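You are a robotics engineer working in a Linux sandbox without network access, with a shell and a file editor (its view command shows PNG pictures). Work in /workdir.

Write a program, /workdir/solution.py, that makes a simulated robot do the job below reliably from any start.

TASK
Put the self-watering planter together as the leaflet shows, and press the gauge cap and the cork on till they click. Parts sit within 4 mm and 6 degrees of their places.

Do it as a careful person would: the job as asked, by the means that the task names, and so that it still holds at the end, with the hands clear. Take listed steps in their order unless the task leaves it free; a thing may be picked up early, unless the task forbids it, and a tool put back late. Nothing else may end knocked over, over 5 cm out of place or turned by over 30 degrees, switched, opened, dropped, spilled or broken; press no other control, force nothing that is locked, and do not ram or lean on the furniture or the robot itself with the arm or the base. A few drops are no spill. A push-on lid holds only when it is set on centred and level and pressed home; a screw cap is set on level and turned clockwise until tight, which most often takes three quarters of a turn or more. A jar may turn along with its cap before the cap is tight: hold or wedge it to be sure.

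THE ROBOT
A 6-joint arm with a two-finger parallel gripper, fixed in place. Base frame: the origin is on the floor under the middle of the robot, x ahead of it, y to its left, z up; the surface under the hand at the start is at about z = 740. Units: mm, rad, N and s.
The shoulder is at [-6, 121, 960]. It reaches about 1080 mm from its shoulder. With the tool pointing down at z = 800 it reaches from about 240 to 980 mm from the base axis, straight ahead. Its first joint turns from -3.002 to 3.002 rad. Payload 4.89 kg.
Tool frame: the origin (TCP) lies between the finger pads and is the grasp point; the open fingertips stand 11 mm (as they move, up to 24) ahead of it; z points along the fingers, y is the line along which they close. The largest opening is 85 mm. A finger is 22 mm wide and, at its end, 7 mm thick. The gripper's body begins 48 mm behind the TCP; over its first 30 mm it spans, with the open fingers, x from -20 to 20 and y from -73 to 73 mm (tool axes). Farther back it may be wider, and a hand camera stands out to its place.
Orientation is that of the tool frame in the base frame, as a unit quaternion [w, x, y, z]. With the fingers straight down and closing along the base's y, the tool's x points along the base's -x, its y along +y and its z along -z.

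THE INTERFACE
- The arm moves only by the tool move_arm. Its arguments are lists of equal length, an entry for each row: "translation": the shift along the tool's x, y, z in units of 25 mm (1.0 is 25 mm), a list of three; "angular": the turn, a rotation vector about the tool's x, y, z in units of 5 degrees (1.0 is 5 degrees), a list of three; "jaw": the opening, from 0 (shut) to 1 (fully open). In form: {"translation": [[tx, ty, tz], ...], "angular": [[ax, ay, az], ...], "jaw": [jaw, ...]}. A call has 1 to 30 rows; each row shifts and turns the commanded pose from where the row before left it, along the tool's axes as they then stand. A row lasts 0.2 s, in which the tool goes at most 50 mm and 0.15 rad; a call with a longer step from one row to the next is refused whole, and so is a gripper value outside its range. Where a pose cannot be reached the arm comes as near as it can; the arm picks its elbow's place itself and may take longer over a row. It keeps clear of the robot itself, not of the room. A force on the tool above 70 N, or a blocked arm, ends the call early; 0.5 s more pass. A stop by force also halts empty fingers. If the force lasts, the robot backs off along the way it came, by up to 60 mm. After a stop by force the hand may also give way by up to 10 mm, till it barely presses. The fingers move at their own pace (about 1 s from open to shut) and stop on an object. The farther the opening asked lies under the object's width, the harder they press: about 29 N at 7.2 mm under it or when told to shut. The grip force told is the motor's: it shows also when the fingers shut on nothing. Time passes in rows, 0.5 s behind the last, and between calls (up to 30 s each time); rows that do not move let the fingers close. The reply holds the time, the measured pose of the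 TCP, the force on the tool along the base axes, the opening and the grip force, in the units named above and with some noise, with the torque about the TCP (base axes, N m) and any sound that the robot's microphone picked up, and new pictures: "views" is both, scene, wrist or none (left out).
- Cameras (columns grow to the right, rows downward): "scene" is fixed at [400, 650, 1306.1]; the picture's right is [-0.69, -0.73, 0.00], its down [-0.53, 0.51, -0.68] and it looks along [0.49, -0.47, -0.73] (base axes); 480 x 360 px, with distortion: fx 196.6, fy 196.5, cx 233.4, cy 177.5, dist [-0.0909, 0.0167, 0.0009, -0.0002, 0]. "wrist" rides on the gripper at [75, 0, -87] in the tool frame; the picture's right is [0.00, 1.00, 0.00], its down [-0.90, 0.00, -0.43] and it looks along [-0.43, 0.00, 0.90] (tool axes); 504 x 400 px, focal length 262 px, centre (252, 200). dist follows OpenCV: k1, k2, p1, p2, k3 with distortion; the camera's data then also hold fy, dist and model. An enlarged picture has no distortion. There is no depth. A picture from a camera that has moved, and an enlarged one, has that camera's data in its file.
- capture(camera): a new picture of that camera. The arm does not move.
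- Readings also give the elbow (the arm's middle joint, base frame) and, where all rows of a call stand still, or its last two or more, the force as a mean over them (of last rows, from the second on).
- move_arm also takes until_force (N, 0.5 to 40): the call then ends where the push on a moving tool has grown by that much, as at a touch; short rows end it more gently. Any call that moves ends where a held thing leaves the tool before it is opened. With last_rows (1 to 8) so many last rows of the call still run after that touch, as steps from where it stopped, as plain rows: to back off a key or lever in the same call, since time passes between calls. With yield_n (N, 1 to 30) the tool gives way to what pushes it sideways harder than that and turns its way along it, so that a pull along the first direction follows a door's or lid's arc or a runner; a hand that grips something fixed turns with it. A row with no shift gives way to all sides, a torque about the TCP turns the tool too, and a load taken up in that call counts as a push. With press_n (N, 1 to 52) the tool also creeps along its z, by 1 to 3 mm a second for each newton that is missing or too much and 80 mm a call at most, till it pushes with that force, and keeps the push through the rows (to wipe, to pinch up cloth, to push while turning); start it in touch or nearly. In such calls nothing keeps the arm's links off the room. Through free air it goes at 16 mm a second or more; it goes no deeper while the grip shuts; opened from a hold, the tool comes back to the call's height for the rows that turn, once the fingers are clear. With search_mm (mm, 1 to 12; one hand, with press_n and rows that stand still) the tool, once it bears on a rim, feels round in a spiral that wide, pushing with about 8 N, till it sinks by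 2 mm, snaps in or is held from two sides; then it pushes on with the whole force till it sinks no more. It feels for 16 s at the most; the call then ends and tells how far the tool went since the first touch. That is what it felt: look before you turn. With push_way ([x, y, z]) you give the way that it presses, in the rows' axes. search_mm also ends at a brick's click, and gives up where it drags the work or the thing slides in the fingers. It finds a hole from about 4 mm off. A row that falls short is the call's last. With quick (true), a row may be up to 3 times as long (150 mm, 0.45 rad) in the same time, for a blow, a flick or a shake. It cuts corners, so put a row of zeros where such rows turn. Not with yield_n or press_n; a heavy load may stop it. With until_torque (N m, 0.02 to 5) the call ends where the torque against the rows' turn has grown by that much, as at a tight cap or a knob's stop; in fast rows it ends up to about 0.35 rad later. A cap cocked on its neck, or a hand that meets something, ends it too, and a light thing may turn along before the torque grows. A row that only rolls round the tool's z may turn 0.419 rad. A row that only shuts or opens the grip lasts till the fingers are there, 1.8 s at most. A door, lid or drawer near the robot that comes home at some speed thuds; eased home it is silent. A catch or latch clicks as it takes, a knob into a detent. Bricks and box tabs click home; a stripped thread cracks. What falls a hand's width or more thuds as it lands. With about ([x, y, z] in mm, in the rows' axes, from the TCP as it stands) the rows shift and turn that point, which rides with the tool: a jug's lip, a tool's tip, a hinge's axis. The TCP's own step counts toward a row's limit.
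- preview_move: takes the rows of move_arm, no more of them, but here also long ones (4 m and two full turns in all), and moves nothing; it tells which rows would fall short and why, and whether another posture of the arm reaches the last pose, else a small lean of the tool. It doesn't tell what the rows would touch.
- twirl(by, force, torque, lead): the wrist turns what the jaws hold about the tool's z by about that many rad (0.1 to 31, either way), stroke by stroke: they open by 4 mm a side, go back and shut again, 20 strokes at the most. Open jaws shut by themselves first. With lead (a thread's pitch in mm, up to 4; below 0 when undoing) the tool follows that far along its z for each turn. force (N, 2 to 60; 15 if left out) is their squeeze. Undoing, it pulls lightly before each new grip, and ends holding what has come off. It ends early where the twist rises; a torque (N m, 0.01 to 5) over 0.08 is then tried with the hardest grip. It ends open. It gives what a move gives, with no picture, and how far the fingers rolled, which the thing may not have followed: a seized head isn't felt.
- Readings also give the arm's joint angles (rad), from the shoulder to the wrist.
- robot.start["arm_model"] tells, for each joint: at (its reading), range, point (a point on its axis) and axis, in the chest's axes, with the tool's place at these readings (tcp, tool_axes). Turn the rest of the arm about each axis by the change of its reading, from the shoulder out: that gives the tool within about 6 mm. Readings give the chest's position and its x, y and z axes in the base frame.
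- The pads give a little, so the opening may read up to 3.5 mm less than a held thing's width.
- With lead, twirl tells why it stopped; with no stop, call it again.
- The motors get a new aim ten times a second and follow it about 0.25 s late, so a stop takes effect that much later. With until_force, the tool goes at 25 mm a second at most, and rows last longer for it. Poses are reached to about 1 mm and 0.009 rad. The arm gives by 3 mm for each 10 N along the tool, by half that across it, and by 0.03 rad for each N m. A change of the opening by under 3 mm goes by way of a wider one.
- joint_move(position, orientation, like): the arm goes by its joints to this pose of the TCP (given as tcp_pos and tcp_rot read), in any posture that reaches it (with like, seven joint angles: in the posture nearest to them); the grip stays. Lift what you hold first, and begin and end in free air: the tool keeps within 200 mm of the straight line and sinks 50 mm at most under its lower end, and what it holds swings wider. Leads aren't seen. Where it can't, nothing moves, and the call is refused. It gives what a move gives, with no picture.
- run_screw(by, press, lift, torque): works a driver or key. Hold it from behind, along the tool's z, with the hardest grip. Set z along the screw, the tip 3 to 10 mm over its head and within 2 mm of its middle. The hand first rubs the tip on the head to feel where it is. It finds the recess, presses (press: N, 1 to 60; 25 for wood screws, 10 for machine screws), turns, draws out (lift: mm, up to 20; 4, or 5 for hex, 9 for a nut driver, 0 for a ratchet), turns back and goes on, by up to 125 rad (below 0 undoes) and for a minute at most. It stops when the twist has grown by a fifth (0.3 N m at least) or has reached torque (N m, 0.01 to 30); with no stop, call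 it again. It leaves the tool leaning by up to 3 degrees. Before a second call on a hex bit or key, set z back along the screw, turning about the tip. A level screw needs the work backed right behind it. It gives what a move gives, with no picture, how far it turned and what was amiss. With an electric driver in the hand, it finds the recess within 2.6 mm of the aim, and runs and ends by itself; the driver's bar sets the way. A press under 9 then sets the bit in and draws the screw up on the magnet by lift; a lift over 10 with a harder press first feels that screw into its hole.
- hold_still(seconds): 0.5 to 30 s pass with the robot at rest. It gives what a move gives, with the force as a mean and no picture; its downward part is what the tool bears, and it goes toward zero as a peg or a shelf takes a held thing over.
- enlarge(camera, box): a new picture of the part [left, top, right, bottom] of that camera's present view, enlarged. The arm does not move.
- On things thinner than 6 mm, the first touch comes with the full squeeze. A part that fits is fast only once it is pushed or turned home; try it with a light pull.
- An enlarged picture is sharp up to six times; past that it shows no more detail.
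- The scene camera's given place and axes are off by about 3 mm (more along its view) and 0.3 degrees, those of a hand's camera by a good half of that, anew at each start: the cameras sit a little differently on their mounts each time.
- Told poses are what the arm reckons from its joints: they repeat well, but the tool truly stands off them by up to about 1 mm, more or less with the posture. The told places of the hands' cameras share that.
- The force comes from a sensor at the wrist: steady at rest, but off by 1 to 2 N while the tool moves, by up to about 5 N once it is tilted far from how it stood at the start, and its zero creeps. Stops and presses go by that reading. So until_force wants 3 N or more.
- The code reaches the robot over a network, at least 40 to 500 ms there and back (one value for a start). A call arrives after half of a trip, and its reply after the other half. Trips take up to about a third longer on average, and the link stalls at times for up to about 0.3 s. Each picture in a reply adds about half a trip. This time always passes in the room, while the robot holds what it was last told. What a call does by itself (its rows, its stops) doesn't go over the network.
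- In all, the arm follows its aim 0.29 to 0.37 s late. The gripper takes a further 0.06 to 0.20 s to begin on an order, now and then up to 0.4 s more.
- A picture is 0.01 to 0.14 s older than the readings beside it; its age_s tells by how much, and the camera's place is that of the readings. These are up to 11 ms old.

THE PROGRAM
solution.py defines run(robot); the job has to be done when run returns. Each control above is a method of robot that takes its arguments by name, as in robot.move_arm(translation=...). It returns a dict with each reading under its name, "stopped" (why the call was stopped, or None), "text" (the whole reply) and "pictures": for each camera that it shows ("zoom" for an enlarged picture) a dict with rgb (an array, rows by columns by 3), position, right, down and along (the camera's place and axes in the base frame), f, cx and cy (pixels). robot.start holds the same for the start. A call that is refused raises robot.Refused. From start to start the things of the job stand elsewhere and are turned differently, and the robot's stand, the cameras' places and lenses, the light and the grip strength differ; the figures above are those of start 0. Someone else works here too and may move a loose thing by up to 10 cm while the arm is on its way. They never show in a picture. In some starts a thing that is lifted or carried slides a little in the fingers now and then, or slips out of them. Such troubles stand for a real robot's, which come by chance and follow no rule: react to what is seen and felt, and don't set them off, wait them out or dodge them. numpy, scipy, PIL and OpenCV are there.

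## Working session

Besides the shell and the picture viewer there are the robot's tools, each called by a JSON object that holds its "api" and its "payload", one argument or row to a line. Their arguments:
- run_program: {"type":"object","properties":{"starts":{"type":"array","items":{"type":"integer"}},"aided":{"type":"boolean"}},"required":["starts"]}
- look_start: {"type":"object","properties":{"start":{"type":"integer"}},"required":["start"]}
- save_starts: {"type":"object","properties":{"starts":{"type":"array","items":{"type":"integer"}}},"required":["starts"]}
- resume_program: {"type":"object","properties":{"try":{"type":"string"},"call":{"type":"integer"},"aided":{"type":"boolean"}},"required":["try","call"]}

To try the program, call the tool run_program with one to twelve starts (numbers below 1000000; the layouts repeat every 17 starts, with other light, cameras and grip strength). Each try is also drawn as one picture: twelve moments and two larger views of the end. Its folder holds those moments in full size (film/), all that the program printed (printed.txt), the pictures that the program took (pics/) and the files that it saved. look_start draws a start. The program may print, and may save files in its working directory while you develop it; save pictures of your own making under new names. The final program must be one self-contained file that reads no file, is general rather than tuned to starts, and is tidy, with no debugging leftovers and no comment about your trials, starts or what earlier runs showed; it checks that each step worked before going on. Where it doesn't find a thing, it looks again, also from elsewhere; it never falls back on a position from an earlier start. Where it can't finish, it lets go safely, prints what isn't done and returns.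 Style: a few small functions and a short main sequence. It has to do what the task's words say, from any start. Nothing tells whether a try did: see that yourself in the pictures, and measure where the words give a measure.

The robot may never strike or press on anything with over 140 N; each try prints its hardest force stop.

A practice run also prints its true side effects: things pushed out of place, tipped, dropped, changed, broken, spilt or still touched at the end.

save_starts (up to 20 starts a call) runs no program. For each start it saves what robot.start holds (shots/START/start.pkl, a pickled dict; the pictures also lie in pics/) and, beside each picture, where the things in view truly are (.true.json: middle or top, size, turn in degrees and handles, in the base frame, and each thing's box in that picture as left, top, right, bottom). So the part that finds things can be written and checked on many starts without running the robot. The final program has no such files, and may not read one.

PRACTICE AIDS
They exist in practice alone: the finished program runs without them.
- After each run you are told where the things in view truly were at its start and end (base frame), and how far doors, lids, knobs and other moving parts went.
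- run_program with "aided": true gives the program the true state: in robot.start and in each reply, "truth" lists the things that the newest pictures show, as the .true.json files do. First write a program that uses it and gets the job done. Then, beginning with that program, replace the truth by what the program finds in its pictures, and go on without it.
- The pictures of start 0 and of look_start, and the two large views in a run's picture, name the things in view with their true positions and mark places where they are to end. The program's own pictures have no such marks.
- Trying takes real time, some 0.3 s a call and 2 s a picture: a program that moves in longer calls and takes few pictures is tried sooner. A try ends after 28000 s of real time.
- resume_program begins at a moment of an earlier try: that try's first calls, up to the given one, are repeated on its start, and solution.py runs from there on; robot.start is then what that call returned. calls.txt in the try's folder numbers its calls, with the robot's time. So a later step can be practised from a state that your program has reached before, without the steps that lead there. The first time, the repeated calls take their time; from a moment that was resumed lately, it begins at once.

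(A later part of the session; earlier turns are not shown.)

```bash
cd /workdir && ls && wc -l src/*.py && cat src/a_parts.py
```

```text
dev
pics
runs
shots
solution.py
src
start0
  226 src/a_parts.py
  288 src/b_see.py
  129 src/c_arm.py
  247 src/d_job.py
  890 total
"""Puts the self-watering planter together in the leaflet's order.

Each part is found in the hand camera's pictures by its colour and outline, gripped,
measured again in the fingers, lowered into its place by touch and checked there.
Lengths are in mm, angles in degrees, poses are 4 x 4 matrices in the base frame.
"""
from dataclasses import dataclass
from itertools import combinations, islice

import cv2
import numpy as np
from scipy.optimize import least_squares
from scipy.spatial.transform import Rotation

TABLE = 740.0


class Trouble(Exception):
    """A step did not work out."""


# ---------------------------------------------------------------- poses

def shift(x=0.0, y=0.0, z=0.0):
    pose = np.eye(4)
    pose[:3, 3] = x, y, z
    return pose


def turn(yaw=0.0, pitch=0.0, roll=0.0):
    pose = np.eye(4)
    pose[:3, :3] = Rotation.from_euler("ZYX", [yaw, pitch, roll], degrees=True).as_matrix()
    return pose


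def nudge(step):
    """The pose for three shifts and a rotation vector."""
    pose = shift(*step[:3])
    pose[:3, :3] = Rotation.from_rotvec(step[3:], degrees=True).as_matrix()
    return pose


def place_of(pose):
    return pose[:3, 3]


def yaw_of(pose):
    return np.degrees(np.arctan2(-pose[0, 1], pose[1, 1]))


def lean_of(pose):
    return np.degrees(np.arccos(np.clip(pose[2, 2], -1, 1)))


def apply(pose, points):
    return np.asarray(points, float) @ pose[:3, :3].T + pose[:3, 3]


def wrap(angle):
    return (angle + 180) % 360 - 180


inv = np.linalg.inv


# ---------------------------------------------------------------- the parts' shapes

@dataclass
class Lathe:
    """A profile of (radius, height) pairs, swept round a point or round a core rectangle."""
    profile: list
    core: tuple = (0, 0)
    x: float = 0
    hollow: bool = False
    sharp: bool = True

    def __post_init__(self):
        self.r, self.z = np.array(self.profile, float).T

    def radius_of(self, points):
        dx = np.abs(points[..., 0] - self.x) - self.core[0]
        dy = np.abs(points[..., 1]) - self.core[1]
        return np.hypot(np.maximum(dx, 0), np.maximum(dy, 0))

    def contains(self, points, grow):
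        z = points[..., 2]
        within = self.radius_of(points) < np.interp(z, self.z, self.r) + (-grow if self.hollow else grow)
        return within & (z > self.z[0] - grow) & (z < self.z[-1] + grow)

    def distance(self, points):
        """From the cylinder or box that encloses it."""
        side = self.radius_of(points) - self.r.max()
        end = np.maximum(points[..., 2] - self.z[-1], self.z[0] - points[..., 2])
        return np.minimum(np.maximum(side, end), 0) + np.hypot(np.maximum(side, 0), np.maximum(end, 0))

    def track(self):
        """Points round the core, and the outward direction at each."""
        hx, hy = self.core
        if not hx:
            angle = np.linspace(0, 2 * np.pi, int(np.clip(4 * self.r.max(), 24, 64)), endpoint=False)
            out = np.stack([np.cos(angle), np.sin(angle), 0 * angle], 1)
            return 0 * out + [self.x, 0, 0], out
        rows = [(self.x + x, s * hy, 0, 0, s, 0) for s in (1, -1) for x in np.linspace(-hx, hx, 40)]
        rows += [(self.x + s * hx, y, 0, s, 0, 0) for s in (1, -1) for y in np.linspace(-hy, hy, 16)]
        return np.hsplit(np.array(rows, float), 2)

    def faces(self):
        """The outward (radial, upward) normals of the underside, each wall and the top."""
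        walls = np.stack([np.diff(self.z), -np.diff(self.r)], 1) * (-1 if self.hollow else 1)
        return np.vstack([[0, -1], walls / np.linalg.norm(walls, axis=1)[:, None], [0, 1]])

    def rims(self, eye):
        """Points and tangents of the level edges that stand out when seen from eye."""
        base, out = self.track()
        faces = self.faces()
        for r, z, pair in zip(self.r, self.z, zip(faces, faces[1:])):
            points = base + r * out + [0, 0, z]
            ray = eye - points
            lower, upper = (n[0] * (ray * out).sum(1) + n[1] * ray[:, 2] > 0 for n in pair)
            crease = pair[0] @ pair[1] < 0.9 and min(abs(pair[0][1]), abs(pair[1][1])) < 0.3
            shows = (lower | upper) if crease else (lower != upper)
            yield points[shows], np.cross([0, 0, 1], out[shows])

    def flanks(self, eye):
        """Points and tangents of a round wall's outline as seen from eye."""
        away, bearing = np.hypot(eye[0] - self.x, eye[1]), np.arctan2(eye[1], eye[0] - self.x)
        for (r0, z0), (r1, z1) in zip(self.profile, self.profile[1:]):
            if self.core[0] or z1 - z0 < 5:
                continue
            cosine = (r0 + (r1 - r0) * (eye[2] - z0) / (z1 - z0)) / max(away, 1e-6)
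            if abs(cosine) < 0.9:
                for angle in bearing + np.arccos(cosine) * np.array([1, -1]):
                    ends = np.array([[self.x + r * np.cos(angle), r * np.sin(angle), z]
                                     for r, z in ((r0, z0), (r1, z1))])
                    points = np.linspace(*ends, int((z1 - z0) / 2) + 2)[1:-1]
                    yield points, 0 * points + (ends[1] - ends[0]) / (z1 - z0)


def bore(profile, **where):
    return Lathe(profile, hollow=True, **where)


def pot(height):
    return [Lathe([(20.5, 0), (24, 42), (28.5, 42), (28.5, 57), (27.6, 58)]),
            bore([(25.5, 54), (25.5, 58)]),
            Lathe([(8, 58.5), (20, 68), (17, height - 12), (5, height)], sharp=False)]


SHAPES = {
    "trough": [Lathe([(12, 0), (12, 74), (11, 75)], core=(143, 33)),
               bore([(6, 7), (6, 73.5), (7.5, 75)], core=(143, 33))],
    "cradle": [Lathe([(5.5, 7), (5.5, 12)], core=(95, 15), x=-40), bore([(1.5, 7), (1.5, 12)], core=(95, 15), x=-40)],
    "leaflet": [Lathe([(1, -3), (1, 0)], core=(209, 147.5))],
    "cover": [Lathe([(11, 8), (12, 9), (12, 17), (11, 18)], core=(143, 33)),
              Lathe([(5, 0), (5, 8)], core=(143, 33), sharp=False),
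              Lathe([(17, 18), (17, 36)], x=83), bore([(12, 0), (12, 35), (13, 36)], x=83),
              *(bore([(25.5, 0), (25.5, 16.5), (27, 18)], x=x) for x in (-108, -40, 28)),
              bore([(11.5, 0), (11.5, 16.5), (13, 18)], x=128)],
    "wick": [Lathe([(2, 1), (2, 35), (0.2, 37)], core=(93, 13))],
    "holder": [Lathe([(4, 0), (4, 35), (3, 36)], core=(56, 20.5)),
               bore([(8, 6), (8, 35), (9, 36)], x=32), bore([(12, 6), (12, 35), (13, 36)], x=-32)],
    "blue": pot(99), "orange": pot(83), "green": pot(110),
    "float": [Lathe([(6, 0), (7, 1), (7, 31), (2.8, 34), (2.8, 83), (6.5, 87), (6.5, 111.5), (5, 114)])],
    "cork": [Lathe([(10, 0), (11.6, 2), (11.6, 13), (16, 13), (16, 27.5), (14.5, 29)])],
    "tube": [Lathe([(10, 0), (11, 1), (11, 70), (15.5, 70), (15.5, 88), (11, 88), (11, 96)]),
             bore([(8.5, 4), (8.5, 96)])],
    "cap": [Lathe([(15.5, 0), (15.5, 46), (12, 51)]), bore([(11.4, 0), (11.4, 46)])],
}
CLEAR = ("cap",)


def is_round(name):
    return not SHAPES[name][0].core[0]


def solid(name, points, grow=0.0, filled=False):
    """Which points, given in the part's frame, lie in its material."""
    inside = np.zeros(points.shape[:-1], bool)
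    for lathe in SHAPES[name]:
        if not lathe.hollow:
            inside |= lathe.contains(points, grow)
        elif not filled:
            inside &= ~lathe.contains(points, grow)
    return inside


def distance(name, pose, points):
    local = apply(inv(pose), points)
    return np.min([lathe.distance(local) for lathe in SHAPES[name] if not lathe.hollow], axis=0)


def corners(name, pose):
    """Points that span the part."""
    spans = [(lathe.track(), r, z) for lathe in SHAPES[name] if not lathe.hollow for r, z in lathe.profile]
    return apply(pose, np.vstack([(base + r * out + [0, 0, z])[::3] for (base, out), r, z in spans]))


# ---------------------------------------------------------------- the hand's shape

def tip_lead(width):
    """How far the fingertips stand ahead of the TCP."""
    return np.interp(width, [0, 30, 56, 70, 85], [24, 23, 19.5, 16, 11])


def finger_boxes(width):
    """The fingers and the palm, as (low corner, high corner) in the tool frame."""
    tip, pad = tip_lead(width), width / 2
    knuckle = np.interp(width, [0, 30, 85], [63, 69, 74])
    side = [((-11, pad, tip - 8), (11, pad + 8, tip)),
            ((-11, pad, tip - 40), (11, pad + 14, tip - 8)),
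            ((-15, pad, tip - 58), (15, pad + 31, tip - 40)),
            ((-20, pad / 2, -75), (20, (pad + 31 + knuckle) / 2, max(tip - 58, -48))),
            ((-20, 0, -105), (20, knuckle, -58))]
    mirrored = [((a[0], -b[1], a[2]), (b[0], -a[1], b[2])) for a, b in side]
    return side + mirrored + [((-20, -40, -105), (20, 40, -48))]


BODY_BOXES = [((-40, -40, -200), (40, 40, -85)), ((-66, -16, -140), (-35, 16, -75)),
              ((40, -15, -130), (102, 15, -70))]


def box_points(box, spacing):
    axes = [np.linspace(a, b, int(np.ceil((b - a) / spacing)) + 1) for a, b in zip(*box)]
    return np.stack(np.meshgrid(*axes), -1).reshape(-1, 3)
```

```bash
cd /workdir && cat src/b_see.py
```

```text
# ---------------------------------------------------------------- pictures

class View:
    """A hand camera picture, with its place, its colours against the table's, and the fingers masked."""

    def __init__(self, picture, tool, width, mount):
        self.told = shift(*picture["position"])
        axes = np.stack([picture["right"], picture["down"], picture["along"]], 1)
        self.told[:3, :3] = Rotation.from_matrix(axes).as_matrix()
        self.camera = self.told @ mount
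        self.f, self.centre = picture["f"], np.array([picture["cx"], picture["cy"]]) - 0.5
        rgb = cv2.GaussianBlur(picture["rgb"].astype(np.float32), (0, 0), 0.7)
        self.size = np.array(rgb.shape[1::-1])
        self.tones = rgb + 15
        self.free = np.ones(rgb.shape[:2], np.uint8)
        for box in finger_boxes(width):
            self.mask(self.free, apply(tool, box_points(np.add(box, [[-1], [1]]), 200)))
        red, green, blue = np.log(rgb + 4).transpose(2, 0, 1)
        colour = np.dstack([(red + green + blue) / 3, red - green, green - blue])
        grey = (np.hypot(colour[..., 1] - 0.03, colour[..., 2] - 0.12) < 0.15) & (self.free > 0)
        self.colour = colour - (np.median(colour[grey], 0) if grey.any() else 0)

    def mask(self, image, points):
        hull = cv2.convexHull(np.clip(self.pixels(points), -9000, 9000).astype(np.int32))
        cv2.fillConvexPoly(image, hull, 0)
        cv2.polylines(image, [hull], True, 0, 3)

    def pixels(self, points, camera=None):
        local = apply(inv(self.camera if camera is None else camera), points)
        return self.centre + self.f * local[..., :2] / np.maximum(local[..., 2:], 5)

    def scale(self, pose):
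        """Pixels per mm at that place."""
        return self.f / np.linalg.norm(place_of(pose) - place_of(self.camera))


def sample(image, pixels):
    return cv2.remap(image, pixels.astype(np.float32), None, cv2.INTER_LINEAR)


# ---------------------------------------------------------------- fitting a shape to the edges in a picture

def visible_edges(view, name, pose, others):
    """Points and tangents, in the part's frame, of the edges that the view should show."""
    eye = apply(inv(pose), place_of(view.camera))
    pieces = [piece for lathe in SHAPES[name] if lathe.sharp
              for piece in (*lathe.rims(eye), *lathe.flanks(eye))]
    points, tangents = (np.vstack(column) for column in zip(*pieces))
    world = apply(pose, points)
    shown = sample(view.free, view.pixels(world)[None])[0] > 0
    rays = place_of(view.camera) - world
    steps = np.cumsum(np.linspace(1, 9, 28))[:, None, None]
    sight = world + steps * rays / np.linalg.norm(rays, axis=1)[:, None]
    for other, other_pose in {**others, name: pose}.items():
        if other not in CLEAR and distance(other, other_pose, sight[::4, ::4]).min() < 25:
            grow = -0.4 if other == name else 0.7
            shown &= ~solid(other, apply(inv(other_pose), sight), grow).any(0)
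    return points[shown], tangents[shown]


class Edges:
    """How strong an edge the picture has across each model edge point, within reach mm of it."""

    def __init__(self, view, name, pose, others, reach):
        self.view = view
        points, tangents = visible_edges(view, name, pose, others)
        pixels = view.pixels(apply(pose, points))
        along = view.pixels(apply(pose, points + 0.2 * tangents)) - pixels
        along /= np.linalg.norm(along, axis=1)[:, None] + 1e-9
        self.points, self.pixels, self.normals = points, pixels, along[:, ::-1] * [1, -1]
        self.scale = view.scale(pose)
        self.half = int(min(reach * self.scale, 150)) + 3
        self.strength = np.zeros((0, 2 * self.half + 1))
        if len(points):
            across = pixels[:, None] + self.normals[:, None] * np.arange(-self.half - 1, self.half + 2)[:, None]
            lanes = np.linspace(-1, 1, 5) * np.clip(0.7 * self.scale, 1, 4)
            tones = np.array([sample(view.tones, across + lane * along[:, None]) for lane in lanes])
            slopes, level = tones[:, :, 2:] - tones[:, :, :-2], tones.mean(0)[:, 1:-1] + 1
            seen = cv2.erode(sample(view.free, across), np.ones((1, 5), np.uint8))[:, 1:-1]
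            self.slope = np.linalg.norm(slopes.mean(0), axis=2)
            step, clutter = (((x / level) ** 2).sum(2) for x in (slopes.mean(0), slopes.std(0)))
            peaks = self.slope >= cv2.dilate(self.slope, np.ones((1, 3), np.uint8))
            self.strength = seen * peaks * step / (step + 3 * clutter + 0.05 ** 2)

    def offsets(self, pose):
        """How far, in pixels, the points lie across their edges at another pose."""
        moved = self.view.pixels(apply(pose, self.points)) - self.pixels
        return (moved * self.normals).sum(1)

    def support(self, offsets, slack):
        """For rows of offsets: the summed strength of the edges that lie within about slack mm."""
        spread = self.strength.copy()
        width = max(slack * self.scale, 0.9)
        for k in range(1, min(int(2.5 * width) + 1, self.half)):
            faded = self.strength * np.exp(-0.5 * (k / width) ** 2)
            spread[:, k:] = np.maximum(spread[:, k:], faded[:, :-k])
            spread[:, :-k] = np.maximum(spread[:, :-k], faded[:, k:])
        columns = np.clip(np.rint(offsets).astype(int) + self.half, 0, 2 * self.half)
        return spread[np.arange(len(spread)), columns].sum(-1)

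    def nearest(self, slack):
        """The offset of the nearest strong edge at each point, and a weight for it."""
        columns = np.arange(-self.half, self.half + 1)
        merit = self.strength * np.exp(-0.5 * (columns / max(slack * self.scale, 1.2)) ** 2)
        rows, best = np.arange(len(merit)), np.clip(merit.argmax(1), 1, 2 * self.half - 1)
        left, top, right = (self.slope[rows, best + k] for k in (-1, 0, 1))
        fraction = np.clip(0.5 * (right - left) / (2 * top - left - right + 1e-6), -0.5, 0.5)
        return columns[best] + fraction, np.sqrt(merit[rows, best])


def trace(views, name, pose, others, reach):
    edges = [Edges(view, name, pose, others, reach) for view in views]
    return [e for e in edges if len(e.points) >= 8]


def matches(views, name, others, at, shares, scope):
    """Distinct trials within scope of the shares, those with the most edges under them first."""
    pose, points = at(shares), corners(name, np.eye(4))
    nearby = [at(shares + 0.05 * scope * axis) for axis in np.eye(6)]
    sway = np.array([np.linalg.norm(apply(p, points) - apply(pose, points), axis=1).max() / 0.05 for p in nearby])
    reach = np.linalg.norm(sway)
    trials = np.random.default_rng(0).uniform(-1, 1, (3000, 6)) * (sway > 1e-6)
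    trials[0] = 0
    total = -0.01 * np.linalg.norm(trials, axis=1)
    for edges in trace(views, name, pose, others, 1.3 * reach):
        rates = np.array([edges.offsets(p) / 0.05 for p in nearby])
        total += edges.support(trials @ rates, 0.02 * np.sum(sway > 0.1 * reach) * reach)
    while True:
        best = trials[total.argmax()]
        yield shares + scope * best
        total[np.linalg.norm((trials - best) * sway, axis=1) < 0.3 * reach] = -1


def polish(views, name, others, at, shares):
    """Least squares on the nearest edges; what they leave open stays as expected."""
    for slack in (0.7, 0.4, 0.3):
        found = [(e, *e.nearest(slack)) for e in trace(views, name, at(shares), others, 2)]

        def misfit(values):
            pose = at(values)
            gaps = [w * (e.offsets(pose) - offset) / max(0.12 * e.scale, 0.4) for e, offset, w in found]
            return np.concatenate(gaps + [5 * values])

        shares = least_squares(misfit, shares, loss="soft_l1", ftol=1e-4).x
    return shares


def agreement(views, name, pose, others):
    """The share of the model's visible edges that the pictures bear out."""
    found = trace(views, name, pose, others, 2)
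    count = sum(len(e.points) for e in found)
    return sum(e.support(np.zeros(len(e.points)), 0.4) for e in found) / max(count, 40)


def fit(views, name, pose, others, frame, spread, tries=4):
    """The best pose within about the spread (three shifts and three turns in frame), and its agreement."""
    def at(shares):
        return frame @ nudge(shares * spread) @ inv(frame) @ pose

    results = []
    for shares in islice(matches(views, name, others, at, np.zeros(6), 1), tries):
        for scope in (0.35, 0.12):
            shares = next(matches(views, name, others, at, shares, scope))
        shares = polish(views, name, others, at, shares)
        share = agreement(views, name, at(shares), others)
        results.append((share - 0.02 * np.linalg.norm(shares), at(shares), share))
    return max(results, key=lambda result: result[0])[1:]


# ---------------------------------------------------------------- searching the table

# hue, its tolerance and the saturation of each coloured part, against the table's grey
COLOURS = {"wick": (36, 14, 0.5), "orange": (40, 18, 0.4), "cover": (60, 16, 0.3), "holder": (54, 18, 0.25),
           "cork": (24, 22, 0.22), "float": (4, 16, 0.5), "green": (140, 35, 0.18),
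           "blue": (-118, 28, 0.22), "cap": (-152, 30, 0.1)}
# how a part stands on the table, and the height of the slice by which it is recognised
STANDING = {"trough": [73], "cover": [16], "wick": [34], "holder": [34], "blue": [54], "orange": [54], "green": [54],
            "float": [104], "cork": [25], "tube": [5, 30, 55, 78], "cap": [10, 47]}
LEAFLET = turn(roll=62) @ shift(y=148.5, z=3)
CELL = 2.0


def likeness(view, name):
    """How much each pixel looks like the part, from 0 to 1."""
    light, warm, yellow = view.colour.transpose(2, 0, 1)
    saturation = np.hypot(warm, yellow)
    if name in COLOURS:
        hue, tolerance, full = COLOURS[name]
        off = wrap(np.degrees(np.arctan2(yellow, warm)) - hue) / tolerance
        return np.clip(1.5 * saturation / full - 0.5, 0, 1) * np.exp(-0.5 * off ** 4)
    neutral = np.clip(2 - saturation / 0.12, 0, 1)
    if name == "table":
        return (saturation < 0.07) * (light > -0.9).astype(np.float32)
    if name == "tube":
        return neutral * np.clip(-light - 0.2, 0, 1)
    return neutral * np.clip(light / 0.4 if name == "leaflet" else light + 0.3, 0, 1)


def cells(area, level):
    (x0, y0), (x1, y1) = area
    xs, ys = np.meshgrid(np.arange(x0, x1, CELL), np.arange(y0, y1, CELL))
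    return np.dstack([xs, ys, 0 * xs + TABLE + level])


def from_above(views, name, grid, others):
    """The views' mean likeness on a level grid, and where any of them sees it."""
    total = count = 0
    for view in views:
        free = view.free.copy()
        for other, pose in others.items():
            points = corners(other, pose)
            if other not in CLEAR and points[:, 2].max() > grid[0, 0, 2]:
                view.mask(free, np.maximum(points, [-np.inf, -np.inf, grid[0, 0, 2]]))
        pixels = view.pixels(grid)
        weight = sample(free, pixels) / (((grid - place_of(view.camera)) / 500) ** 2).sum(2) ** 2
        total, count = total + weight * sample(likeness(view, name), pixels), count + weight
    return (total / np.maximum(count, 1e-6)).astype(np.float32), (count > 0).astype(np.float32)


def table_outline(views, area):
    """The convex outline of the grey table top."""
    grid = cells(area, 0)
    grey = (from_above(views, "table", grid, {})[0] > 0.6).astype(np.uint8)
    _, labels, stats, _ = cv2.connectedComponentsWithStats(cv2.erode(grey, np.ones((7, 7), np.uint8)))
    top = labels == 1 + stats[1:, cv2.CC_STAT_AREA].argmax()
    return cv2.convexHull(grid[top][:, :2].astype(np.float32))[:, 0]


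def stencils(name, rest, level):
    """For each heading that matters: the part's slice and a band round it, as two masks."""
    half = int(np.abs(corners(name, rest)[:, :2]).max() * 1.1 / CELL) + 10
    grid = box_points(((-half * CELL,) * 2 + (level,), (half * CELL,) * 2 + (level,)), CELL)
    local = apply(inv(rest), grid.reshape(2 * half + 1, -1, 3))
    upright = lean_of(rest) < 1
    body = solid(name, local, 5 if name == "leaflet" else 0.5, filled=not upright or name == "tube").astype(np.uint8)
    gap = cv2.distanceTransform(1 - body, cv2.DIST_L2, 3) * CELL
    band = (gap > 2) & (gap < 12)
    if name == "leaflet":
        band &= local[..., 2] > -8
    for yaw in [0] if upright and is_round(name) else range(0, 360, 6):
        spin = cv2.getRotationMatrix2D((half, half), -yaw, 1)
        yield yaw, *(cv2.warpAffine(m.astype(np.float32) / m.sum(), spin, body.shape) for m in (body, band))


def contrasts(views, name, rest, level, others, table, area):
    """For each heading: a map of how much the part's slice at that level stands out."""
    image, seen = from_above(views, name, cells(area, level), others)
    seen *= cv2.fillConvexPoly(0 * seen, ((table - area[0]) / CELL).astype(np.int32), 1)
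    for yaw, *masks in stencils(name, rest, level):
        (inner, inner_seen), (outer, outer_seen) = (
            [cv2.filter2D(layer, -1, m, borderType=cv2.BORDER_CONSTANT) for layer in (image * seen, seen)]
            for m in masks)
        yield yaw, (inner / (inner_seen + 0.01) - outer / (outer_seen + 0.01)) * np.minimum(inner_seen, 2 * outer_seen)


def candidates(views, name, rest, levels, others, table, area, count):
    """The poses in the area at which the part stands out most, with that contrast."""
    xs, ys, _ = cells(area, 0).transpose(2, 0, 1)
    best, heading = np.full(xs.shape, -1.0), np.zeros(xs.shape)
    for slices in zip(*(contrasts(views, name, rest, level, others, table, area) for level in levels)):
        contrast = np.mean([layer for _, layer in slices], axis=0)
        heading[contrast > best] = slices[0][0]
        best = np.maximum(best, contrast)
    for _ in range(count):
        cell = np.unravel_index(best.argmax(), best.shape)
        yield shift(xs[cell], ys[cell], TABLE) @ turn(heading[cell]) @ rest, best[cell]
        best[np.hypot(xs - xs[cell], ys - ys[cell]) < 25] = -1


def recognise(views, name, rest, others, table, area):
    """The pose of a part that rests like this somewhere in the area, and a score for it."""
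    levels = [8] if name == "leaflet" else np.add(STANDING[name], rest[2, 3] - (6 if name == "float" else 0))
    spin = 0 if is_round(name) else 5
    best = 0, None
    for pose, contrast in candidates(views, name, rest, levels, others, table, area, 4):
        if contrast > max(0.12, best[0]) and not clashes(name, pose, others):
            pose, share = fit(views, name, pose, others, shift(*place_of(pose)), (14, 14, 0, 0, 0, spin), 1)
            best = max(best, (share * contrast, pose), key=lambda found: found[0])
    return best


def clashes(name, pose, others):
    points = corners(name, pose)
    points = np.vstack([points, points.mean(0)])
    return any(distance(other, at, points).min() < -8 for other, at in others.items()
               if {name, other} != {"float", "holder"})
```

```bash
cd /workdir && cat src/c_arm.py && cat dev/build.py && cat dev/debug.py && cat dev/refit.py
```

```text
# ---------------------------------------------------------------- the arm

SHOULDER = np.array([60.0, 0.0, 960.0])
DOWN = turn(pitch=180)
OPEN = 85.0


def swing_of(tool):
    """The first joint's angle for that pose of the tool."""
    x, y, _ = apply(tool, (0, 0, -242)) - SHOULDER
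    return np.degrees(np.arctan2(y, x) - np.arcsin(134 / max(np.hypot(x, y), 134)))


def reachable(tool):
    wrist = apply(tool, (0, 0, -242)) - SHOULDER
    side = turn(swing_of(tool))[:3, 1]
    link = np.cross(side, tool[:3, 2])
    stretch = np.linalg.norm(wrist + 100 * link / np.linalg.norm(link) - 134 * side)
    return stretch < 805 and np.hypot(*wrist[:2]) > 280 and abs(wrap(yaw_of(tool) - swing_of(tool))) < 168


def raised(tool, height):
    """The pose at that height or higher, drawn towards the base as far as the reach asks."""
    tool = shift(z=max(height - tool[2, 3], 0)) @ tool
    inward = shift(*(SHOULDER - place_of(tool))[:2] / 80)
    for _ in range(40):
        if reachable(tool) or np.hypot(*tool[:2, 3]) < 600:
            break
        tool = inward @ tool
    return tool


def between(start, goal, pace):
    """Poses up to goal, pace mm apart at most, turning the way that the wrist allows."""
    yaws = [swing_of(p) + wrap(yaw_of(p) - swing_of(p)) for p in (start, goal)]
    first, last = (Rotation.from_matrix((turn(-yaw) @ p)[:3, :3]) for yaw, p in zip(yaws, (start, goal)))
    lean, way = (first.inv() * last).as_rotvec(), place_of(goal) - place_of(start)
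    angle = abs(yaws[1] - yaws[0]) + np.degrees(np.linalg.norm(lean))
    count = int(max(np.linalg.norm(way) / pace, angle / min(pace, 7.5))) + 1
    for share in np.arange(1, count + 1) / count:
        pose = shift(*(place_of(start) + share * way)) @ turn(yaws[0] + share * (yaws[1] - yaws[0]))
        pose[:3, :3] = pose[:3, :3] @ (first * Rotation.from_rotvec(share * lean)).as_matrix()
        yield pose


def hand_points(opening):
    return np.vstack([box_points(box, 8) for box in finger_boxes(opening)] + [box_points(box, 16) for box in BODY_BOXES])


def clearance(tool, points, things):
    """The least gap between points that ride with the tool and the things."""
    world = apply(tool, points)
    return min([distance(name, pose, world).min() for name, pose in things.items()
                if distance(name, pose, world[::40]).min() < 110], default=99)


class Hand:
    """The gripper with its camera."""

    def __init__(self, robot):
        self.robot, self.opening, self.mount, self.sounds = robot, OPEN, np.eye(4), []
        self.note(robot.start)
        self.lens = View(robot.start["pictures"]["wrist"], self.pose, self.width, self.mount)
        self.eye = inv(self.pose) @ self.lens.camera

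    def note(self, reply):
        self.pose = shift(*reply["tcp_pos"])
        self.pose[:3, :3] = Rotation.from_quat(np.roll(reply["tcp_rot"], -1)).as_matrix()
        self.width = reply["width"]
        self.sounds.append(str(reply.get("heard", "")))
        return reply["stopped"]

    def follow(self, poses, **options):
        """Runs one row for each pose; tells why it stopped, if it did."""
        steps = [inv(a) @ b for a, b in zip([self.pose, *poses], poses)]
        for rows in (steps[k:k + 30] for k in range(0, len(steps), 30)):
            turns = Rotation.from_matrix(np.array(rows)[:, :3, :3]).as_rotvec(degrees=True)
            stopped = self.note(self.robot.move_arm(
                translation=[(place_of(row) / 25).tolist() for row in rows], angular=(turns / 5).tolist(),
                jaw=[self.opening / OPEN] * len(rows), **options))
            if stopped:
                return stopped
        return None

    def move(self, *goals, pace=40):
        """Goes through the goals in free air and comes to rest at the last."""
        for _ in range(3):
            legs = zip([self.pose, *goals], goals)
            stopped = self.follow([pose for leg in legs for pose in between(*leg, pace)] + [goals[-1]])
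            miss = np.linalg.norm(place_of(self.pose) - place_of(goals[-1]))
            if stopped or miss > 25:
                raise Trouble(f"the arm was stopped on its way ({stopped or 'out of reach'})")
            if miss < 1.5:
                return
            goals = goals[-1:]

    def feel(self, goal, pace, force=6):
        """Goes towards goal; tells whether it touched something first."""
        return bool(self.follow(list(between(self.pose, goal, pace)), until_force=force))

    def press(self, force, rows, **options):
        """Presses straight down."""
        self.follow([self.pose] * rows, press_n=force, push_way=(-self.pose[2, :3]).tolist(), **options)

    def grip(self, opening):
        self.opening = float(np.clip(opening, 0, OPEN))
        self.follow([self.pose] * 2)

    def look(self, points=None, margin=10):
        """A picture, enlarged round the points if any are given."""
        size = self.lens.size
        low, span = 0 * size, size
        if points is not None:
            camera = self.pose @ self.eye @ self.mount
            pixels = np.clip(self.lens.pixels(points, camera), 0, size)
            border = margin * self.lens.f / np.linalg.norm(points.mean(0) - place_of(camera))
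            span = size * np.clip(((np.ptp(pixels, axis=0) + 2 * border) / size).max(), 0.25, 1)
            low = np.clip((pixels.min(0) + pixels.max(0) - span) / 2, 0, size - span)
        reply = self.robot.enlarge(camera="wrist", box=np.rint([*low, *(low + span)]).astype(int).tolist())
        return View(reply["pictures"]["zoom"], self.pose, self.width, self.mount)

    def travel(self, goal, things, load=np.zeros((0, 3))):
        """Up, across and down, at the lowest height at which hand and load pass well clear."""
        points = np.vstack([hand_points(max(self.width, self.opening)), load])
        for height in range(900, 1200, 25):
            way = raised(self.pose, height), raised(goal, height)
            if all(clearance(pose, points, things) > 30 for pose in [way[0], *between(*way, 30)]):
                break
        self.move(*way, goal)
import glob, sys
text = "\n\n\n".join(open(f).read().strip("\n") for f in sorted(glob.glob("/workdir/src/*.py"))) + "\n"
for extra in sys.argv[1:]:
    text += "\n\n" + open(f"/workdir/dev/{extra}.py").read()
compile(text, "solution.py", "exec")
open("/workdir/solution.py", "w").write(text)
print(len(text.splitlines()), "lines")
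# ---- development hooks
import pickle, time
np.set_printoptions(suppress=True, precision=2, linewidth=200)
_SHORT = {'clay wick':'wick','bamboo cover':'cover','green potted succulent':'green','orange potted succulent':'orange','blue potted succulent':'blue','gauge tube':'tube','red float':'float','gauge cap':'cap','filler cork':'cork','ceramic trough':'trough','gauge holder':'holder','planter leaflet':'leaflet'}
_D = dict(n=0, truth={}, calls=0, clock=0, hand=None, log=open('log.txt', 'w'))
def _log(*a): print('[%d %.0fs]' % (_D['calls'], _D['clock']), *a, file=_D['log'], flush=True)
_print = print
def print(*a, **k):
    if 'file' not in k: _log('>>', *a)
    if 'file' in k or not any(isinstance(w, str) and w in ('gap', 'pressed', 'seated') for w in a): _print(*a, **k)
class _Spy:
    def __init__(s, r): s.r = r; s.start = r.start; s.Refused = r.Refused; s.see(r.start, 'start', {})
    def see(s, rep, what, kw):
        _D['clock'] = rep.get('clock', _D['clock'])
        for t in rep.get('truth', []):
            n = _SHORT.get(t['name'], t['name']); old = _D['truth'].get(n); _D['truth'][n] = t
            if old and 'centre' in t and np.linalg.norm(np.subtract(t['centre'], old['centre'])) > 2.5 or old and abs(old.get('tilt', 0) - t.get('tilt', 0)) > 1: _log('   truth', n, old['centre'], '->', t['centre'], t.get('yaw'), t.get('tilt'), t.get('foot_top_z'))
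        if what == 'move_arm':
            opt = {k: v for k, v in kw.items() if k not in ('translation', 'angular', 'jaw', 'push_way')}
            _log('      mv', len(kw['jaw']), opt or '', rep['tcp_pos'], 'F', rep['wrist_force'], 'w', rep['width'], rep.get('heard', ''), (rep['stopped'] or '')[:90], 'SHORT' if 'reach' in rep['text'] else '')
    def __getattr__(s, what):
        def call(**kw):
            rep = getattr(s.r, what)(**kw); _D['calls'] += 1; s.see(rep, what, kw); return rep
        return call
_view_init = View.__init__
def _vi(s, picture, tool, width, mount):
    _view_init(s, picture, tool, width, mount); s.args = (picture, tool.copy(), width, mount.copy())
View.__init__ = _vi
def _overlay(v, name, pose, others):
    im = np.clip((v.args[0]['rgb'][:, :, ::-1] / 255.) ** .65 * 255, 0, 255).astype(np.uint8)
    im = cv2.resize(im, None, fx=1.5, fy=1.5, interpolation=cv2.INTER_CUBIC)
    P, _ = visible_edges(v, name, pose, others)
    for u, w in (v.pixels(apply(pose, P)) + .5) * 1.5 - .5: cv2.circle(im, (int(round(u)), int(round(w))), 1, (0, 255, 0), -1)
    return im
_fit = fit
def fit(views, name, pose, others, frame, spread, *more):
    import sys
    out, share = _fit(views, name, pose, others, frame, spread, *more)
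    who = sys._getframe(1).f_code.co_name
    d = inv(frame) @ out @ inv(pose) @ frame
    t = _D['truth'].get(name); err = ''
    if t and 'centre' in t and name != 'leaflet':
        c = corners(name, out); err = 'err %s dz %.1f' % (apply(out, (0, 0, np.ptp(corners(name, np.eye(4))[:, 2]) / 2))[:2] - t['centre'][:2], c[:, 2].min() - t['foot_top_z'][0])
    _D['n'] += 1
    _log('fit%03d' % _D['n'], who, name, 'a=%.2f' % share, 'at', place_of(out).round(1), 'yaw %.1f' % yaw_of(out), 'd', place_of(d).round(1), Rotation.from_matrix(d[:3, :3]).as_rotvec(degrees=True).round(1), err)
    if who != 'recognise':
        cv2.imwrite('f%03d_%s_%s.jpg' % (_D['n'], who, name), _overlay(views[-1], name, out, others))
        pickle.dump(dict(views=[v.args for v in views], name=name, pose=pose, others=dict(others), frame=frame, spread=spread, out=out, truth=t), open('f%03d_%s_%s.pkl' % (_D['n'], who, name), 'wb'))
    return out, share
_calibrate = calibrate
def calibrate(hand, scene):
    _calibrate(hand, scene); _log('mount', place_of(hand.mount), Rotation.from_matrix(hand.mount[:3, :3]).as_rotvec(degrees=True), 'trough', place_of(scene['trough']), yaw_of(scene['trough']))
_run = run
def run(robot):
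    t = time.process_time()
    try: _run(_Spy(robot))
    except Trouble as e: print('TROUBLE', e)
    finally: _log('cpu', time.process_time() - t)
"""python3 dev/refit.py glob... : redo logged fits offline"""
exec(open('/workdir/dev/lib.py').read())
def load(f):
    d=pickle.load(open(f,'rb')); d['V']=[View(*a) for a in d['views']]
    for v,a in zip(d['V'],d['views']): v.rgb=a[0]['rgb']
    return d
def err(d,out):
    t=d['truth']; n=d['name']; c=corners(n,out)
    return np.r_[apply(out,(0,0,np.ptp(corners(n,np.eye(4))[:,2])/2))[:2]-t['centre'][:2], c[:,2].min()-t['foot_top_z'][0], lean_of(out)-t['tilt']]
if __name__=='__main__':
  for f in sys.argv[1:]:
    d=load(f); t=time.time(); out,a=fit(d['V'],d['name'],d['pose'],d['others'],d['frame'],d['spread'],8 if 'held' in f else 4)
    D=inv(d['frame'])@out@inv(d['pose'])@d['frame']
    print(f.split('runs/')[-1][:-4],'a=%.2f'%a,'d',place_of(D).round(1),Rotation.from_matrix(D[:3,:3]).as_rotvec(degrees=True).round(1),'err',err(d,out).round(1) if d['truth'] else '','%.1fs'%(time.time()-t))
```

```bash
cd /workdir && cat src/d_job.py
```

```text
# ---------------------------------------------------------------- knowing where things are

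AREA = np.array([(230, -400), (1150, 850)])
SURVEY = [(470, 420), (470, 0), (760, -20), (720, 440)]
THINGS = ["trough", "leaflet", "cover", "wick", "holder", "blue", "orange", "green", "float", "cork", "tube", "cap"]


class Scene(dict):
    """The things' poses by name, with the table's outline and the parts that make up the planter."""

    def __init__(self):
        self.table, self.planter = None, ["trough"]

    def without(self, *names):
        return {name: pose for name, pose in self.items() if name not in names}

    def put(self, name, pose):
        """Notes a thing's pose; what is built into the planter goes along with it."""
        if name in self.planter and name in self:
            change = pose @ inv(self[name])
            self.update({part: change @ self[part] for part in self.planter})
        self[name] = pose


def view_from(hand, scene, x, y, height, yaw=0):
    hand.travel(raised(shift(x, y, height) @ turn(yaw) @ DOWN, height), scene)
    return hand.look()


def standing(name):
    return {"leaflet": LEAFLET, "float": shift(z=6)}.get(name, np.eye(4))


def survey(hand):
    """Finds every thing on the table."""
    scene = Scene()
    hand.move(raised(hand.pose, 1130))
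    views = [view_from(hand, scene, x, y, 1130) for x, y in SURVEY]
    scene.table = table_outline(views, AREA)
    for name in THINGS:
        score, pose = recognise(views, name, standing(name), scene, scene.table, AREA)
        if pose is None:
            raise Trouble(f"the {name} is not to be seen")
        scene[name] = pose
    return scene


def calibrate(hand, scene):
    """Corrects the camera's told place by measuring the trough from several sides; finds the cradle's end."""
    pose, others = scene["trough"], scene.without("trough")
    sightings = []
    for yaw in (-90, 0, 90, -45, 45, -110, 110):
        x, y, _ = apply(shift(*place_of(pose)) @ turn(yaw), (-35, 0, 0))
        view = view_from(hand, scene, x, y, 1050, yaw)
        seen, _ = fit([view], "trough", pose, others, shift(*place_of(pose)), (10, 10, 7, 0, 0, 2), 8)
        sightings.append((view, seen))
        for group in combinations(sightings, 3):
            terms = np.vstack([np.hstack([np.eye(3)[:, :2], -view.camera[:3, :3]]) for view, _ in group])
            places = np.hstack([place_of(seen) - (0, 0, TABLE) for _, seen in group])
            solution = np.linalg.lstsq(terms, places, rcond=None)[0]
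            if np.abs(terms @ solution - places).max() < 0.9:
                hand.mount = shift(*solution[2:])
                pose = shift(*solution[:2], TABLE) @ turn(yaw_of(group[0][1]))
                view = hand.look()
                scene["trough"] = max(pose, pose @ turn(180), key=lambda p: agreement([view], "cradle", p, {}))
                return
    raise Trouble("the trough can't be measured")


def track(hand, scene, name, others):
    """Measures a thing afresh from where the hand is; tells how well the picture agrees."""
    pose = scene[name]
    spread = (8, 8, 0, 0, 0, 0 if is_round(name) else 2)
    pose, share = fit([hand.look(corners(name, pose), 12)], name, pose, others, shift(*place_of(pose)), spread)
    scene.put(name, pose)
    return share


def locate(hand, scene, name):
    """Looks for a thing that isn't where it was."""
    x, y, _ = place_of(scene[name])
    views = [view_from(hand, scene, x, y, 1080, yaw) for yaw in (-60, 30, 120)]
    area = np.array([(x, y)]) + [[-200], [200]]
    score, pose = recognise(views, name, standing(name), scene.without(name), scene.table, area)
    print("located", name, score)
    if pose is None:
        raise Trouble(f"the {name} is not to be seen")
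    scene.put(name, pose)


# ---------------------------------------------------------------- picking up

@dataclass
class Step:
    """How a part goes onto its base, and how it is held."""
    base: str
    seat: tuple         # x and z of the part's place, in the base's frame
    entry: float        # the part first meets its base this far above its place
    width: float        # the opening with the part held
    height: float       # of the fingertips above the part's underside
    holds: tuple = tuple((0, side) for side in range(0, 360, 15))  # where along it, and from which side
    aside: tuple = (0, 0)  # in the tool frame: from there the camera sees past the part to its base
    clicks: bool = False


STEPS = {
    "wick": Step("trough", (-40, 7), 68, 30, 28, ((-10, 0), (10, 180), (-30, 0), (30, 180)), (0, 90)),
    "cover": Step("trough", (0, 69), 6, 21, 6, ((-6, 90), (-6, 270)), (-70, 0)),
    "green": Step("cover", (-108, -24), 42, 56, 46),
    "orange": Step("cover", (-40, -24), 42, 56, 44),
    "blue": Step("cover", (28, -24), 42, 56, 44),
    "tube": Step("cover", (128, -52), 70, 29.3, 72),
    "float": Step("tube", (0, 4), 92, 10.3, 97),
    "cap": Step("tube", (0, 88), 8, 30.4, 20, clicks=True),
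    "cork": Step("cover", (83, 23), 13, 31.2, 15.5, clicks=True),
}
SPARE = 20


def seat_of(scene, name):
    step = STEPS[name]
    return scene[step.base] @ shift(x=step.seat[0], z=step.seat[1])


def grips(name, pose):
    """Poses of the tool, in the part's frame, that hold it; the plainest come first."""
    step = STEPS[name]
    holds = sorted(step.holds, key=lambda hold: (abs(hold[0]), abs(wrap(yaw_of(pose) + hold[1] - 45))))
    for tilt in (0, -8, 8, -16, 16, -24, 24, -32, 32):
        height = step.height + 6 * np.cos(np.radians(tilt)) + 11 * np.sin(np.radians(abs(tilt)))
        for spot, side in holds:
            yield shift(x=spot, z=height) @ turn(side, tilt) @ DOWN @ shift(z=6 - tip_lead(step.width))


def room_at(tool, points, things, rise):
    """The hand's least clearance on its way down to a pose, or -inf if that is out of reach."""
    way = [shift(z=z) @ tool for z in np.linspace(0, rise, 4)]
    if not (reachable(way[0]) and reachable(way[-1])):
        return -np.inf
    return min(clearance(pose, points, things) for pose in way)


def roomiest(options, room, enough):
    """The first option with enough room, else the one with the most; and its room."""
    best = None, -np.inf
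    for option in options:
        best = max(best, (option, room(option)), key=lambda pair: pair[1])
        if best[1] >= enough:
            break
    return best


def placing(scene, name, held):
    """The tool's pose that brings a part, held like this, to its place; and the room there."""
    step = STEPS[name]
    seat = seat_of(scene, name)
    spins = range(0, 360, 90) if is_round(name) else (0, 180) if name == "wick" else (0,)
    tools = [seat @ turn(spin - is_round(name) * yaw_of(inv(held))) @ inv(held) for spin in spins]
    tools.sort(key=lambda tool: abs(wrap(yaw_of(tool) - yaw_of(seat) - 180)))
    things = scene.without(name, "trough", "cover", "wick", step.base)
    return roomiest(tools, lambda tool: room_at(tool, hand_points(step.width + 7), things, step.entry + 30), 4)


def choose_grip(scene, name):
    points, things = hand_points(STEPS[name].width + SPARE), scene.without(name)

    def room(grip):
        gap = room_at(scene[name] @ grip, points, things, 75)
        return min(gap, 3 * placing(scene, name, inv(grip))[1]) if gap > 0 else gap

    grip, gap = roomiest(grips(name, scene[name]), room, 12)
    if gap < 0:
        raise Trouble(f"there is no room to take the {name}")
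    return grip


def pick(hand, scene, name):
    """Takes a part and lifts it; returns its pose in the tool frame."""
    step = STEPS[name]
    for _ in range(3):
        grip = choose_grip(scene, name)
        hand.opening = step.width + SPARE
        hand.travel(shift(z=75) @ scene[name] @ grip, scene)
        if track(hand, scene, name, scene.without(name)) > 0.45:
            break
        locate(hand, scene, name)
    hand.move(shift(z=45) @ scene[name] @ grip)
    if hand.feel(scene[name] @ grip, 5):
        raise Trouble(f"the fingers met something beside the {name}")
    hand.grip(0)
    if abs(hand.width - step.width) > 3:
        raise Trouble(f"the fingers missed the {name}")
    held = inv(hand.pose) @ scene.pop(name)
    held[1, 3] = inv(grip)[1, 3]
    hand.move(shift(z=50) @ hand.pose, pace=15)
    return held


# ---------------------------------------------------------------- putting in

def measure_held(hand, scene, name, held):
    """The part's pose in the tool frame, as the camera shows it now."""
    pose = hand.pose @ held
    pinch = hand.pose @ shift(z=tip_lead(hand.width) - 6)
    spread = (4, 0.3, 5, 0.3, 9, 0 if is_round(name) else 1)
    pose, share = fit([hand.look(corners(name, pose))], name, pose, scene, pinch, spread, 8)
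    return inv(hand.pose) @ pose


def place(hand, scene, name, held):
    step = STEPS[name]
    anchor = "trough" if step.base == "trough" else "cover"
    goal = placing(scene, name, held)[0]
    hand.travel(shift(z=step.entry + 120) @ goal @ shift(*step.aside), scene, corners(name, held))
    track(hand, scene, anchor, {**scene.without(anchor), name: hand.pose @ held})
    for attempt in range(3):
        hand.move(shift(z=step.entry + 30) @ placing(scene, name, held)[0], pace=25)
        held = measure_held(hand, scene, name, held)
        goal = placing(scene, name, held)[0]
        hand.move(shift(z=step.entry + 12) @ goal, shift(z=step.entry + 4) @ goal, pace=10)
        hand.feel(shift(z=-5) @ goal, 1.7)
        gap = place_of(hand.pose)[2] - place_of(goal)[2]
        print(name, "gap", (place_of(hand.pose) - place_of(goal)).round(1))
        if step.clicks and gap < step.entry + 1:
            hand.press(25, 10)
            gap = place_of(hand.pose)[2] - place_of(goal)[2]
            print(name, "pressed", (place_of(hand.pose) - place_of(goal)).round(1), hand.sounds[-3:])
        if gap < 3.5:
            break
        hand.move(shift(z=step.entry + 10 - gap) @ hand.pose, pace=10)
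    else:
        raise Trouble(f"the {name} won't go in")
    hand.grip(step.width + 7)
    scene[name] = seat_of(scene, name) if is_round(name) else goal @ held
    scene.planter.append(name)
    hand.move(shift(z=step.entry + 60) @ hand.pose, pace=15)
    pose, share = fit([hand.look(corners(name, scene[name]))], name, scene[name], scene.without(name), scene[name], (4, 4, 5, 3, 3, 0 if is_round(name) else 2))
    print(name, "seated", place_of(inv(scene[name]) @ pose).round(1), lean_of(pose).round(1), round(share, 2))


def run(robot):
    hand = Hand(robot)
    scene = survey(hand)
    calibrate(hand, scene)
    for name in STEPS:
        place(hand, scene, name, pick(hand, scene, name))
    hand.move(raised(hand.pose, 1050))
```

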